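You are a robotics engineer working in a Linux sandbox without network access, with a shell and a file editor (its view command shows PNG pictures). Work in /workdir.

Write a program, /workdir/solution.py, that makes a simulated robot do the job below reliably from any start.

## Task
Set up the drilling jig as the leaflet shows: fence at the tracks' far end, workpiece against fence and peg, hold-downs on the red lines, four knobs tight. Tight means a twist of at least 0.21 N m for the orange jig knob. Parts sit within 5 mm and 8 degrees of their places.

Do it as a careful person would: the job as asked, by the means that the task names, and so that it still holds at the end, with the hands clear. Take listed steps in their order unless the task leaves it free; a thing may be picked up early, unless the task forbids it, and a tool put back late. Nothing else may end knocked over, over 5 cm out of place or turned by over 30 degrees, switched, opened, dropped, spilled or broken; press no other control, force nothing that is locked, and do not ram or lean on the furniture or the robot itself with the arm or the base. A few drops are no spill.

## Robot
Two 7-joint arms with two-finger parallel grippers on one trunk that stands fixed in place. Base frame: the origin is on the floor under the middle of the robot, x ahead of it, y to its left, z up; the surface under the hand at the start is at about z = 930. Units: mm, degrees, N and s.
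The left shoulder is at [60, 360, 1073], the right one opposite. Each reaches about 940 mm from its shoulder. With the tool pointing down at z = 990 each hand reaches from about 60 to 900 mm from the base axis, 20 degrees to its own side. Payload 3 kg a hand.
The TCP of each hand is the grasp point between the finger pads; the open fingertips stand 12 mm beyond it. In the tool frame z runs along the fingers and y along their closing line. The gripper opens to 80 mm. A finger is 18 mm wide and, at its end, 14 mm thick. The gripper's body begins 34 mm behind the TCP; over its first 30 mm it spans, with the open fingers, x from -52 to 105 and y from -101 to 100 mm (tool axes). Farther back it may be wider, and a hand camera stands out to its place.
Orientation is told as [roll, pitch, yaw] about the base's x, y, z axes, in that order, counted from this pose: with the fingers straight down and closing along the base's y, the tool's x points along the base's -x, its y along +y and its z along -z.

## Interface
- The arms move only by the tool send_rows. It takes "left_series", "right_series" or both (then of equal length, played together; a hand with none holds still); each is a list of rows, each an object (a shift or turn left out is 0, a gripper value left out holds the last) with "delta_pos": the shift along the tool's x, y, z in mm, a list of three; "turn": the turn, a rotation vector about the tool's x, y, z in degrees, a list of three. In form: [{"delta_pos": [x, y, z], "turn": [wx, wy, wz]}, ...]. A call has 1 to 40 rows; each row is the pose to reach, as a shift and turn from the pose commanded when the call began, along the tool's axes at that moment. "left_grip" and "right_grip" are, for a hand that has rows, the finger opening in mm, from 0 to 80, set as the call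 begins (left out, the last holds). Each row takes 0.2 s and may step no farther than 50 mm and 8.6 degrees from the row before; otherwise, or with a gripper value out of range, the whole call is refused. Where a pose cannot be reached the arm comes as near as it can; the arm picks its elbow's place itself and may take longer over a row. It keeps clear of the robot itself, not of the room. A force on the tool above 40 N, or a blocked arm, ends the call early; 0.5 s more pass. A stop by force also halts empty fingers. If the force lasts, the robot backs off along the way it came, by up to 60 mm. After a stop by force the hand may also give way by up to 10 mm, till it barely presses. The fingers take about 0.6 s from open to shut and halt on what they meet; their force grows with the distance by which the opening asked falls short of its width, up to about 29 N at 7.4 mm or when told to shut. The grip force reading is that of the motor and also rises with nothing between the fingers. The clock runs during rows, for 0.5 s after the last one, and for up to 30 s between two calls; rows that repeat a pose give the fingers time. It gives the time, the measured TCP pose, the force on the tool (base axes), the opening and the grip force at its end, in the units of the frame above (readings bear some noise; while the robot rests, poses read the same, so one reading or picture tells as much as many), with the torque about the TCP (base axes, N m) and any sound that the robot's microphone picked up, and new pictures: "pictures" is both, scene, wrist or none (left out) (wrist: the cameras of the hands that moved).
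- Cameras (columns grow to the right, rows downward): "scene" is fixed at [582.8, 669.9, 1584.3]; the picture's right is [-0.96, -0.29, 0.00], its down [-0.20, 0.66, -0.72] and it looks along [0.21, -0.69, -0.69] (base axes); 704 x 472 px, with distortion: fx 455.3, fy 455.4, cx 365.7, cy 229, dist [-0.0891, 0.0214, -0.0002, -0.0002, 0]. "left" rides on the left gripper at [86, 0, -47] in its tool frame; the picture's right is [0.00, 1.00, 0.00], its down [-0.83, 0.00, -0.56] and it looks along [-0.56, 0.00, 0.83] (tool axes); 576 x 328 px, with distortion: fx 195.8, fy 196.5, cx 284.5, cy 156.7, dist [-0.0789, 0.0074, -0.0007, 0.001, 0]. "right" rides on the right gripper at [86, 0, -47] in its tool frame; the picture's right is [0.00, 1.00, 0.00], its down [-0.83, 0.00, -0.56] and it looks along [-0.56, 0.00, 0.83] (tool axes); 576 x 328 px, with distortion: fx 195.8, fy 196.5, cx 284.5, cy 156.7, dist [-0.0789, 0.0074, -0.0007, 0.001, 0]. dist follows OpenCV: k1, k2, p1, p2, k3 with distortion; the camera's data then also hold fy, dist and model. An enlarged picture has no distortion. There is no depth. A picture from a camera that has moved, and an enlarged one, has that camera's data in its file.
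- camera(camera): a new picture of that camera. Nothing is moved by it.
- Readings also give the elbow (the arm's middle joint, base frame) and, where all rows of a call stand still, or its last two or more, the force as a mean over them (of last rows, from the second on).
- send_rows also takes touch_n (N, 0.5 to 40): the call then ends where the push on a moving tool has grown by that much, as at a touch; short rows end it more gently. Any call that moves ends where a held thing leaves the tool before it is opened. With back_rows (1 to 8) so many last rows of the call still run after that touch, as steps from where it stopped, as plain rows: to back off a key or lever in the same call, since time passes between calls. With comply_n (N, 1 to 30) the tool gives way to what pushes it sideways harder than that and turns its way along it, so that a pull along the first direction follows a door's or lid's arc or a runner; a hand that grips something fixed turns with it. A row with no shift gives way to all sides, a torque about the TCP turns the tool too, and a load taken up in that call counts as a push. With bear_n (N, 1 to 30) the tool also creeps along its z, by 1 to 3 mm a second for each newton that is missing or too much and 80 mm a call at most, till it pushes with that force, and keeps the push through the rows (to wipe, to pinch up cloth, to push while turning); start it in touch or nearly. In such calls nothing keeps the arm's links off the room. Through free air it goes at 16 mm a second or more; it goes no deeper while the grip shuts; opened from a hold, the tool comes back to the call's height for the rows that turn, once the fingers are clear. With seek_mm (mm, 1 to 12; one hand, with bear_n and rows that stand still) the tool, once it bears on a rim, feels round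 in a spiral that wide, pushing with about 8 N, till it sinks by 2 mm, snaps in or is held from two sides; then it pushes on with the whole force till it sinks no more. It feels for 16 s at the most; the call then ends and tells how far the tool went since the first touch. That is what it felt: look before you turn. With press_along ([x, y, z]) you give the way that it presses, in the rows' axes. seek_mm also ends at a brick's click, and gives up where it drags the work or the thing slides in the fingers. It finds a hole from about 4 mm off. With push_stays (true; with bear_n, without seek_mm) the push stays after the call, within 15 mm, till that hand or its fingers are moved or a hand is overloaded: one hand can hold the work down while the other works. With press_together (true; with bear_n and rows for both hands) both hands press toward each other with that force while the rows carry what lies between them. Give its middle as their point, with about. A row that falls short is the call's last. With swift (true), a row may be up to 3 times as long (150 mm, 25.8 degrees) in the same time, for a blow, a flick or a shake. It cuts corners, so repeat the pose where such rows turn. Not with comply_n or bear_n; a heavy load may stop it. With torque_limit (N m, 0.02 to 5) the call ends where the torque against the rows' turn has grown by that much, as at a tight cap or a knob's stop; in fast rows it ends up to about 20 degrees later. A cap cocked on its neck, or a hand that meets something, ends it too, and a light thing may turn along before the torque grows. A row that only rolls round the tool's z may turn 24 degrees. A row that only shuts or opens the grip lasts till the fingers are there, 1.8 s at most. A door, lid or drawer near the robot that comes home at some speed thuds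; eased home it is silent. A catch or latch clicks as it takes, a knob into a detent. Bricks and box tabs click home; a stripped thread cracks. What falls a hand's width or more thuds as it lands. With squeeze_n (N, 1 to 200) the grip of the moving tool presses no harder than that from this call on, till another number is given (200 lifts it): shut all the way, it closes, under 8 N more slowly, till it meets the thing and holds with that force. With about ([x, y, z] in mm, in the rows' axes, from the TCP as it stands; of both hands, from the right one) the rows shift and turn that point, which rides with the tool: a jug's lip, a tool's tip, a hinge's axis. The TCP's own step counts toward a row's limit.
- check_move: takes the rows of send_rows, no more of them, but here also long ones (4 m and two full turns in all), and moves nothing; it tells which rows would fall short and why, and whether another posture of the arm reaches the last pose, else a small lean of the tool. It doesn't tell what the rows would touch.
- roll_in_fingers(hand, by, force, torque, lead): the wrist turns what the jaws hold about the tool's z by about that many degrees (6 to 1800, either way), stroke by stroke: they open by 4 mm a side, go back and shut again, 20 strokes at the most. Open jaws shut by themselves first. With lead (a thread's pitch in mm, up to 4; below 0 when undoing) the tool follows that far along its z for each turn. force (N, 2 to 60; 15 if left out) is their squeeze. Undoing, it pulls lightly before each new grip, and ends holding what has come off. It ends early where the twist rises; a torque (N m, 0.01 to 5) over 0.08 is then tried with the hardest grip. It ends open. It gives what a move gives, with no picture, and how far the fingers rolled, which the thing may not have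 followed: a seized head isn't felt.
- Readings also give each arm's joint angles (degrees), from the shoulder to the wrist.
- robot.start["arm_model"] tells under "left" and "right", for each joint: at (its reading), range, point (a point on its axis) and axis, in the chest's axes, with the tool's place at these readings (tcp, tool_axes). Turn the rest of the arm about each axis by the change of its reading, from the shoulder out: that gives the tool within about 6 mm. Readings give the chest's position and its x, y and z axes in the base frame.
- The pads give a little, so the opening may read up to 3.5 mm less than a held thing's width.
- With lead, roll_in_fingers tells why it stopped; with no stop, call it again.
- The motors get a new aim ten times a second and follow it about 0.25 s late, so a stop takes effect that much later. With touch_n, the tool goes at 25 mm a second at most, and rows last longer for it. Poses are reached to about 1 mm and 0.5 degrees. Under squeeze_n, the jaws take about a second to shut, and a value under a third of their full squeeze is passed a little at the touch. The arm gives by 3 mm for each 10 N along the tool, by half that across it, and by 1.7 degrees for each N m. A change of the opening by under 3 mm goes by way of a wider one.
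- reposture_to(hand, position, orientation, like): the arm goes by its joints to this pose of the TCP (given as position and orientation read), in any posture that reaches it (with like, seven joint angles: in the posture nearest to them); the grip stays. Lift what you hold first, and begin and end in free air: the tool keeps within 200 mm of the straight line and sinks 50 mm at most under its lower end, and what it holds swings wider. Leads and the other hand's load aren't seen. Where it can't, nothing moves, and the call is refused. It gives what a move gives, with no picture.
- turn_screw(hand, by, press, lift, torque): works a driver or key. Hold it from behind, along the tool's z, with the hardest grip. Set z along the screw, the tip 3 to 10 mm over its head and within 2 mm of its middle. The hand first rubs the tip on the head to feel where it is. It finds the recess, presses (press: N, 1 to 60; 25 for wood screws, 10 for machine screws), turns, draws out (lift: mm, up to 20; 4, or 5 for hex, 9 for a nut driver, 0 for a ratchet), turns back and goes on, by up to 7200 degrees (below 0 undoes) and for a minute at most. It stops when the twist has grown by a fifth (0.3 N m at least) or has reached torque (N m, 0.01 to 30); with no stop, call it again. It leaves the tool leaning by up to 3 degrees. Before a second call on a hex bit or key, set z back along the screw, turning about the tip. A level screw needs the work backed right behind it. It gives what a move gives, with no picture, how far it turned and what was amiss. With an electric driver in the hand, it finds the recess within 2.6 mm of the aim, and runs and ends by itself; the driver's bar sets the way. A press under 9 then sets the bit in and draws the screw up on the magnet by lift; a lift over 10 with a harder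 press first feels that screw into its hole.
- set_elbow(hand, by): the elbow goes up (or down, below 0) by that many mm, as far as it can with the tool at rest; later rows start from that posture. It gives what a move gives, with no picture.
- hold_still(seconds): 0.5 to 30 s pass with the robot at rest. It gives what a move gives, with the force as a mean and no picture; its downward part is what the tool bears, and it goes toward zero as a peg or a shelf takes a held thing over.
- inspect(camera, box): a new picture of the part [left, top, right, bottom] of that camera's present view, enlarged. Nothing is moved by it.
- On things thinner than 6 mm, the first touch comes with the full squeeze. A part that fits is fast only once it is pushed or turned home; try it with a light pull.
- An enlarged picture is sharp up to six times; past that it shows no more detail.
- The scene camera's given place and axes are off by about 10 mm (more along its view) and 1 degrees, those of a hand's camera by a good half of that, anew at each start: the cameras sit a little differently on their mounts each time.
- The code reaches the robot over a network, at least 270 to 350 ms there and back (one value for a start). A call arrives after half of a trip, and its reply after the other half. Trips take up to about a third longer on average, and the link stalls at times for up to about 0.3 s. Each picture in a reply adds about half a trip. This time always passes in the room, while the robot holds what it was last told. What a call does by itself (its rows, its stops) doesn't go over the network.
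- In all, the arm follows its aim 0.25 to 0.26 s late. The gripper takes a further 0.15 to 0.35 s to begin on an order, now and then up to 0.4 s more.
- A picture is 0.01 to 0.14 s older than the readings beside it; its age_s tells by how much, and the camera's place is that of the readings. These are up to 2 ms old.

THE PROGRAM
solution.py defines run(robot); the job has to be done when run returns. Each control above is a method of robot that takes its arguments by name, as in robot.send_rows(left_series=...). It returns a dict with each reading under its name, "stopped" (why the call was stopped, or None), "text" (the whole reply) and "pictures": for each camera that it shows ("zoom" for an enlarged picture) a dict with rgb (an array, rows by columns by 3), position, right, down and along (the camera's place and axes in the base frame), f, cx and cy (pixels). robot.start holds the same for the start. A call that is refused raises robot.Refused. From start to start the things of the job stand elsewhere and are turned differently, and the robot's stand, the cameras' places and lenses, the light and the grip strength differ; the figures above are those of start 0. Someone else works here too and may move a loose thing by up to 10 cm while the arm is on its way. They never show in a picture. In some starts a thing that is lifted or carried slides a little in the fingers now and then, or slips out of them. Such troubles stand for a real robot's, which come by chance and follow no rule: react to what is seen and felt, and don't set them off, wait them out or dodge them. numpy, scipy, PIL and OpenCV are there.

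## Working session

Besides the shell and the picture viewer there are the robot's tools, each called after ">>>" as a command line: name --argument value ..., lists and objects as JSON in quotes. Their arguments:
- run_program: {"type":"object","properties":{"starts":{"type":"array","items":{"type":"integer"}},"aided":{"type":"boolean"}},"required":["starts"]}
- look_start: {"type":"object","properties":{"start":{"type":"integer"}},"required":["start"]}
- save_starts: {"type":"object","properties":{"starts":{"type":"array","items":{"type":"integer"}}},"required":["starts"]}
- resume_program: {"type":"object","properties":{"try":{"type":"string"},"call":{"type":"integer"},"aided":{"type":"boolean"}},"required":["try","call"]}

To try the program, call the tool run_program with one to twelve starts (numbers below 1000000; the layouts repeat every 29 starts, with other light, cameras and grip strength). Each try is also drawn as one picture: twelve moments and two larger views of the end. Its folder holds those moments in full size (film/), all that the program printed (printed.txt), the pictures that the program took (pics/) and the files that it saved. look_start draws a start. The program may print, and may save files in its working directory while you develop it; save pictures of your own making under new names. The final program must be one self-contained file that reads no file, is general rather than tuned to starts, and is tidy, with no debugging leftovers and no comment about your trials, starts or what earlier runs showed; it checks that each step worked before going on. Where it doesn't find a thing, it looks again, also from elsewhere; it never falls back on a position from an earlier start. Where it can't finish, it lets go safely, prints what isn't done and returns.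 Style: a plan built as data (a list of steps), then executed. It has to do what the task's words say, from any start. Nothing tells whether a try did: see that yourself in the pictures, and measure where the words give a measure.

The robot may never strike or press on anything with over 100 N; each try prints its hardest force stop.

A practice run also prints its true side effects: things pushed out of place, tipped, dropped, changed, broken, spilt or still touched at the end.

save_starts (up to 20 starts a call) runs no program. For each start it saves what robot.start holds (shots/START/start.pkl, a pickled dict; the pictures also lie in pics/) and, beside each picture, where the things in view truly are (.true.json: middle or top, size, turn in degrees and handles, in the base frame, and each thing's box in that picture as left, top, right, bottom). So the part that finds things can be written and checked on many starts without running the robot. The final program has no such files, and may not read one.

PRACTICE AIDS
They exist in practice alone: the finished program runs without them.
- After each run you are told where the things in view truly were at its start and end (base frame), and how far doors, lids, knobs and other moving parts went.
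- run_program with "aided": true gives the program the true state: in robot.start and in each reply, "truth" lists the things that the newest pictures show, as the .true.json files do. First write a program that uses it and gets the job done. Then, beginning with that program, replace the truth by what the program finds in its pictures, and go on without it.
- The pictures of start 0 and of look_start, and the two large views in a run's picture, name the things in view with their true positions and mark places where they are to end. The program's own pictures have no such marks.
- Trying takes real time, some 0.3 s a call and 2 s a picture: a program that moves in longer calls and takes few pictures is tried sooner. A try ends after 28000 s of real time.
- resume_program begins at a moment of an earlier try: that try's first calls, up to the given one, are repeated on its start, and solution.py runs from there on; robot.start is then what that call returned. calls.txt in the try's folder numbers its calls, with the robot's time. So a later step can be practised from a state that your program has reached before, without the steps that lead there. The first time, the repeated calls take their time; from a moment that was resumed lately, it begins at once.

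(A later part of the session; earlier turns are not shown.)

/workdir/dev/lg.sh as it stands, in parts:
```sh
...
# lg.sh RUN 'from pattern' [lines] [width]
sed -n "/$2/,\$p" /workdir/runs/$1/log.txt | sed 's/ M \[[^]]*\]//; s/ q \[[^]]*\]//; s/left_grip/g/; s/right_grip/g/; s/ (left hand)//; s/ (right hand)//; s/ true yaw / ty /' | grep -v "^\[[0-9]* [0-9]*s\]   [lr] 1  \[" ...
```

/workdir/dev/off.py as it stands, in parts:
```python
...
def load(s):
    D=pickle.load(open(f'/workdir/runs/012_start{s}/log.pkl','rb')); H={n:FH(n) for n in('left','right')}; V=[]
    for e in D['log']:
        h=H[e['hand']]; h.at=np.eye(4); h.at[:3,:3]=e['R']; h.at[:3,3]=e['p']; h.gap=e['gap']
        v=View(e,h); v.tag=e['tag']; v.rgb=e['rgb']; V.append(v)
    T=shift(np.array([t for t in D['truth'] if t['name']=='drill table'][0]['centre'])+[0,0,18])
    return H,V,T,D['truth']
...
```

```bash
cd /workdir; sed 's/left_grip/g/; s/ (left hand)//; s/ q \[[^]]*\]//' runs/019_start2/log.txt | cut -c1-200 | head -64
```

```text
[313 612s]   l 4  [791.8, 40.2, 1031.2] [0.4, -19.7, 30.0] F [-0.1, 0.5, 0.7] M [0.03, 0.02, 0.0] g 44.7  
[314 614s]   l 5 {'g': 0.0} [791.8, 40.2, 1031.2] [0.4, -19.7, 30.0] F [0.2, 0.2, 0.3] M [0.0, -0.03, -0.02] g 29.3  
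[315 616s]   l 5  [791.8, 40.2, 1031.2] [0.4, -19.7, 27.0] F [-2.9, -0.4, -0.3] M [-0.03, -0.06, 0.11] g 29.3  
[316 618s]   l 5  [791.7, 40.3, 1031.2] [0.4, -19.7, 24.0] F [-0.9, -3.0, -0.3] M [0.15, -0.09, 0.12] g 29.3  
[317 620s]   l 5  [791.7, 40.3, 1031.2] [0.4, -19.7, 21.1] F [0.2, 0.5, 0.7] M [-0.34, -0.1, 0.09] g 29.3  
[318 621s]   l 5  [791.7, 40.4, 1031.2] [0.2, -19.7, 18.3] F [4.3, -2.5, 0.4] M [0.2, -0.05, 0.07] g 29.3  
[319 623s]   l 5  [791.7, 40.4, 1031.1] [0.2, -19.7, 15.5] F [-0.6, 0.0, 0.0] M [-0.23, -0.2, 0.08] g 29.3  
[320 623s] [{'centre': [793.0, 41.0, 1021.0], 'yaw': 166.0, 'tilt': 0, 'foot_top_z': [1010.0, 1032.0]}]
[321 626s]   l 5  [791.7, 40.5, 1031.1] [0.1, -19.7, 12.2] F [-3.5, -0.7, 0.2] M [-0.06, -0.06, 0.23] g 29.3  
[322 628s]   l 5  [791.7, 40.6, 1031.1] [0.0, -19.7, 9.3] F [-3.1, -2.9, -0.6] M [0.1, -0.21, 0.18] g 29.3  
[323 630s]   l 5  [791.6, 40.7, 1031.1] [-0.1, -19.7, 6.6] F [3.1, -3.9, -0.2] M [0.29, 0.07, 0.23] g 29.3  
[324 631s]   l 5  [791.6, 40.7, 1031.1] [-0.1, -19.8, 3.9] F [3.6, -3.0, -0.2] M [-0.37, 0.02, 0.19] g 29.3  
[325 633s]   l 5  [791.6, 40.8, 1031.1] [-0.1, -19.7, 1.0] F [3.7, -5.1, 0.5] M [0.16, -0.19, 0.51] g 29.4  
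[326 633s] [{'centre': [792.0, 41.0, 1021.0], 'yaw': 152.0, 'tilt': 0, 'foot_top_z': [1010.0, 1032.0]}]
[327 636s]   l 5  [791.5, 40.8, 1031.2] [-0.1, -19.8, -2.1] F [-4.1, -2.3, 1.3] M [-0.21, 0.17, 0.54] g 29.4  
[328 638s]   l 5  [791.5, 40.9, 1031.2] [-0.1, -19.7, -5.0] F [1.9, -4.6, 0.5] M [0.2, -0.1, 0.16] g 29.4  
[329 640s]   l 5  [791.5, 41.0, 1031.1] [-0.1, -19.7, -8.2] F [3.5, -4.8, 0.1] M [0.21, -0.3, 0.33] g 29.5  
[330 642s]   l 5  [791.4, 41.1, 1031.1] [0.0, -19.7, -11.1] F [2.9, -3.0, 0.4] M [-0.23, 0.16, 0.67] g 29.8  
[331 643s]   l 5  [791.3, 41.2, 1031.1] [-0.2, -19.8, -16.8] F [1.5, -4.2, -0.1] M [0.05, -0.13, 0.4] g 29.9  
[332 643s] [{'centre': [792.0, 41.0, 1021.0], 'yaw': 135.0, 'tilt': 0, 'foot_top_z': [1010.0, 1032.0]}]
[333 646s]   l 5  [792.8, 40.9, 1031.1] [-0.1, -19.7, -22.9] F [-1.1, -5.5, 1.8] M [-0.06, 0.1, 0.65] g 31.1  
[334 648s]   l 5  [792.3, 41.1, 1031.1] [-0.1, -19.7, -29.1] F [3.8, -4.0, 0.3] M [0.05, -0.07, 0.48] g 32.3  
[335 650s]   l 5  [791.1, 42.0, 1030.9] [-0.1, -19.8, -35.4] F [-0.5, -4.0, -0.3] M [-0.07, -0.09, 0.23] g 33.5  
[336 652s]   l 5  [791.1, 42.2, 1031.0] [-0.1, -19.9, -41.4] F [-2.4, -3.7, 0.3] M [-0.09, 0.05, 0.2] g 33.6  
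[337 654s]   l 5  [791.1, 42.5, 1031.3] [-0.1, -19.8, -47.7] F [-2.3, -1.5, 0.7] M [-0.18, 0.13, 0.21] g 33.8  
[338 654s] [{'centre': [792.0, 41.0, 1021.0], 'yaw': 134.0, 'tilt': 0, 'foot_top_z': [1010.0, 1032.0]}]
[339 656s]   l 5  [791.6, 42.3, 1031.3] [-0.2, -19.8, -53.8] F [-2.2, -1.8, 0.4] M [0.12, -0.17, 0.11] g 33.3  
[340 658s]   l 5  [791.5, 42.7, 1031.3] [-0.1, -19.9, -60.0] F [-0.4, -2.1, 0.3] M [-0.08, -0.04, -0.15] g 33.0  
[341 660s]   l 5  [791.6, 43.4, 1031.4] [-0.1, -19.9, -66.2] F [-2.8, -2.4, 0.9] M [0.23, -0.2, -0.18] g 31.6  
[342 662s]   l 5  [792.0, 43.0, 1031.4] [0.0, -19.9, -72.6] F [-4.6, -1.9, 0.1] M [-0.14, 0.08, -0.4] g 30.2  
[343 664s]   l 5  [792.3, 42.5, 1031.4] [-0.1, -19.9, -76.9] F [-0.5, -4.1, 0.5] M [-0.01, 0.35, 0.32] g 29.3  
[344 664s] [{'centre': [793.0, 41.0, 1021.0], 'yaw': 134.0, 'tilt': 0, 'foot_top_z': [1010.0, 1032.0]}]
[345 666s]   l 5  [792.5, 42.1, 1031.4] [0.0, -20.1, -82.9] F [-1.5, -4.1, -0.4] M [0.08, 0.32, 0.48] g 30.8  
[346 668s]   l 5  [792.5, 43.2, 1031.3] [-0.1, -20.0, -89.2] F [-1.0, -2.8, 0.0] M [-0.08, -0.19, 0.49] g 32.3  
[347 670s]   l 5  [792.8, 43.3, 1031.3] [-0.1, -19.9, -95.0] F [-7.5, -0.4, 1.2] M [-0.04, -0.09, 0.47] g 33.0  
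[348 672s]   l 5  [793.0, 42.3, 1031.4] [-0.4, -19.9, -101.2] F [-5.8, -0.4, 0.2] M [-0.04, 0.11, 0.31] g 33.9  
[349 674s]   l 5  [793.1, 42.7, 1031.3] [0.6, -20.0, -106.7] F [9.0, -6.0, 1.1] M [0.01, 0.1, 0.23] g 34.0  
[350 674s] [{'centre': [793.0, 41.0, 1021.0], 'yaw': 131.0, 'tilt': 0, 'foot_top_z': [1010.0, 1032.0]}]
[350 674s] 0.79 times; it has an f, cx and cy of its own
```

```bash
cd /workdir; python3 - <<'E'
import pickle
f=open('runs/019_start2/replies.pkl','rb'); c=[]
while True:
    try: c.append(pickle.load(f))
    except EOFError: break
print(c[16][2]['text']); print(list(c[16][2].keys()))
import re
for x in c[1:24]:
    if x[0]=='send_rows': print(x[2]['left_moment'], x[2]['left_grip_force'], x[2]['left_finger_gap'], re.findall(r'mean[^\n]*',x[2]['text']))
E
```

```text
clock: 637.7
left_position: [791.5, 40.9, 1031.2]
left_orientation: [-0.1, -19.7, -5.0]
left_force: [1.9, -4.6, 0.5]
left_mean force: [2.11, -4.03, 0.52]
left_moment: [0.2, -0.1, 0.16]
left_finger_gap: 29.4
left_grip_force: 28.5
left_joint angles: [50.8, 45.1, -38.6, 72.8, 25.0, 51.7, 8.2]
left_elbow: [268.7, 184.3, 1251.5]
right_position: [398.9, -419.7, 1119.2]
right_orientation: [0.0, -0.2, 0.0]
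right_force: [0.4, -0.9, -0.5]
right_mean force: [-0.15, 0.07, 0.41]
right_moment: [0.01, 0.02, -0.01]
right_finger_gap: 42.6
right_grip_force: 0.1
right_joint angles: [-7.2, -39.1, -2.3, 147.6, -1.5, 71.2, -8.6]
right_elbow: [-70.1, -344.7, 1369.3]
left joints allow a turn about the tool's z of: [240.0, -120.0]
chest position: [-0.0, -0.1, 1072.9]
chest axes: [[1.0, 0.0, -0.0001], [0.0, 1.0, 0.0001], [0.0001, -0.0001, 1.0]]
['stopped', 'text', 'clock', 'left_position', 'left_orientation', 'left_force', 'left_mean force', 'left_moment', 'left_finger_gap', 'left_grip_force', 'left_joint angles', 'left_elbow', 'right_position', 'right_orientation', 'right_force', 'right_mean force', 'right_moment', 'right_finger_gap', 'right_grip_force', 'right_joint angles', 'right_elbow', "left joints allow a turn about the tool's z of", 'chest position', 'chest axes', 'truth', 'pictures']
[0.03, 0.02, 0.0] 0.1 44.7 ['mean force: [0.09, 0.17, 0.04]', 'mean force: [-0.07, -0.25, 0.28]']
[0.0, -0.03, -0.02] 28.8 29.3 ['mean force: [0.01, 0.27, -0.11]', 'mean force: [-0.05, 0.03, 0.1]']
[-0.03, -0.06, 0.11] 29.3 29.3 ['mean force: [-4.06, 0.39, -0.03]', 'mean force: [0.05, -0.3, -0.28]']
[0.15, -0.09, 0.12] 28.7 29.3 ['mean force: [1.91, -2.58, -0.11]', 'mean force: [0.2, 0.11, -0.27]']
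[-0.34, -0.1, 0.09] 28.6 29.3 ['mean force: [0.57, -1.04, 0.58]', 'mean force: [-0.13, 0.24, 0.17]']
[0.2, -0.05, 0.07] 29.3 29.3 ['mean force: [0.42, -1.23, 0.46]', 'mean force: [-0.04, 0.05, -0.37]']
[-0.23, -0.2, 0.08] 29.4 29.3 ['mean force: [0.78, -0.5, 0.3]', 'mean force: [-0.17, -0.1, -0.14]']
[-0.06, -0.06, 0.23] 28.8 29.3 ['mean force: [0.34, -1.2, 0.58]', 'mean force: [-0.31, -0.35, 0.32]']
[0.1, -0.21, 0.18] 28.8 29.3 ['mean force: [-1.07, -2.83, 0.26]', 'mean force: [-0.19, -0.28, 0.05]']
[0.29, 0.07, 0.23] 29.2 29.3 ['mean force: [2.38, -3.36, 0.51]', 'mean force: [-0.1, 0.19, 0.01]']
[-0.37, 0.02, 0.19] 29.2 29.3 ['mean force: [2.75, -3.37, 0.52]', 'mean force: [-0.16, 0.03, 0.09]']
[0.16, -0.19, 0.51] 29.2 29.4 ['mean force: [2.51, -4.4, 0.62]', 'mean force: [-0.18, -0.35, -0.18]']
[-0.21, 0.17, 0.54] 28.9 29.4 ['mean force: [-1.63, -3.53, 0.25]', 'mean force: [0.09, -0.04, -0.1]']
[0.2, -0.1, 0.16] 28.5 29.4 ['mean force: [2.11, -4.03, 0.52]', 'mean force: [-0.15, 0.07, 0.41]']
[0.21, -0.3, 0.33] 28.8 29.5 ['mean force: [2.06, -4.2, 0.1]', 'mean force: [0.21, 0.19, -0.14]']
[-0.23, 0.16, 0.67] 28.9 29.8 ['mean force: [2.89, -4.25, 0.39]', 'mean force: [-0.27, 0.19, -0.01]']
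[0.05, -0.13, 0.4] 29.0 29.9 ['mean force: [1.66, -3.7, -0.03]', 'mean force: [0.12, -0.31, 0.05]']
[-0.06, 0.1, 0.65] 28.9 31.1 ['mean force: [0.9, -4.85, 0.09]', 'mean force: [-0.23, 0.14, 0.23]']
[0.05, -0.07, 0.48] 29.3 32.3 ['mean force: [1.33, -3.72, 0.16]', 'mean force: [0.22, 0.11, 0.06]']
[-0.07, -0.09, 0.23] 28.7 33.5 ['mean force: [-1.23, -3.48, 0.7]', 'mean force: [0.1, 0.12, 0.04]']
```

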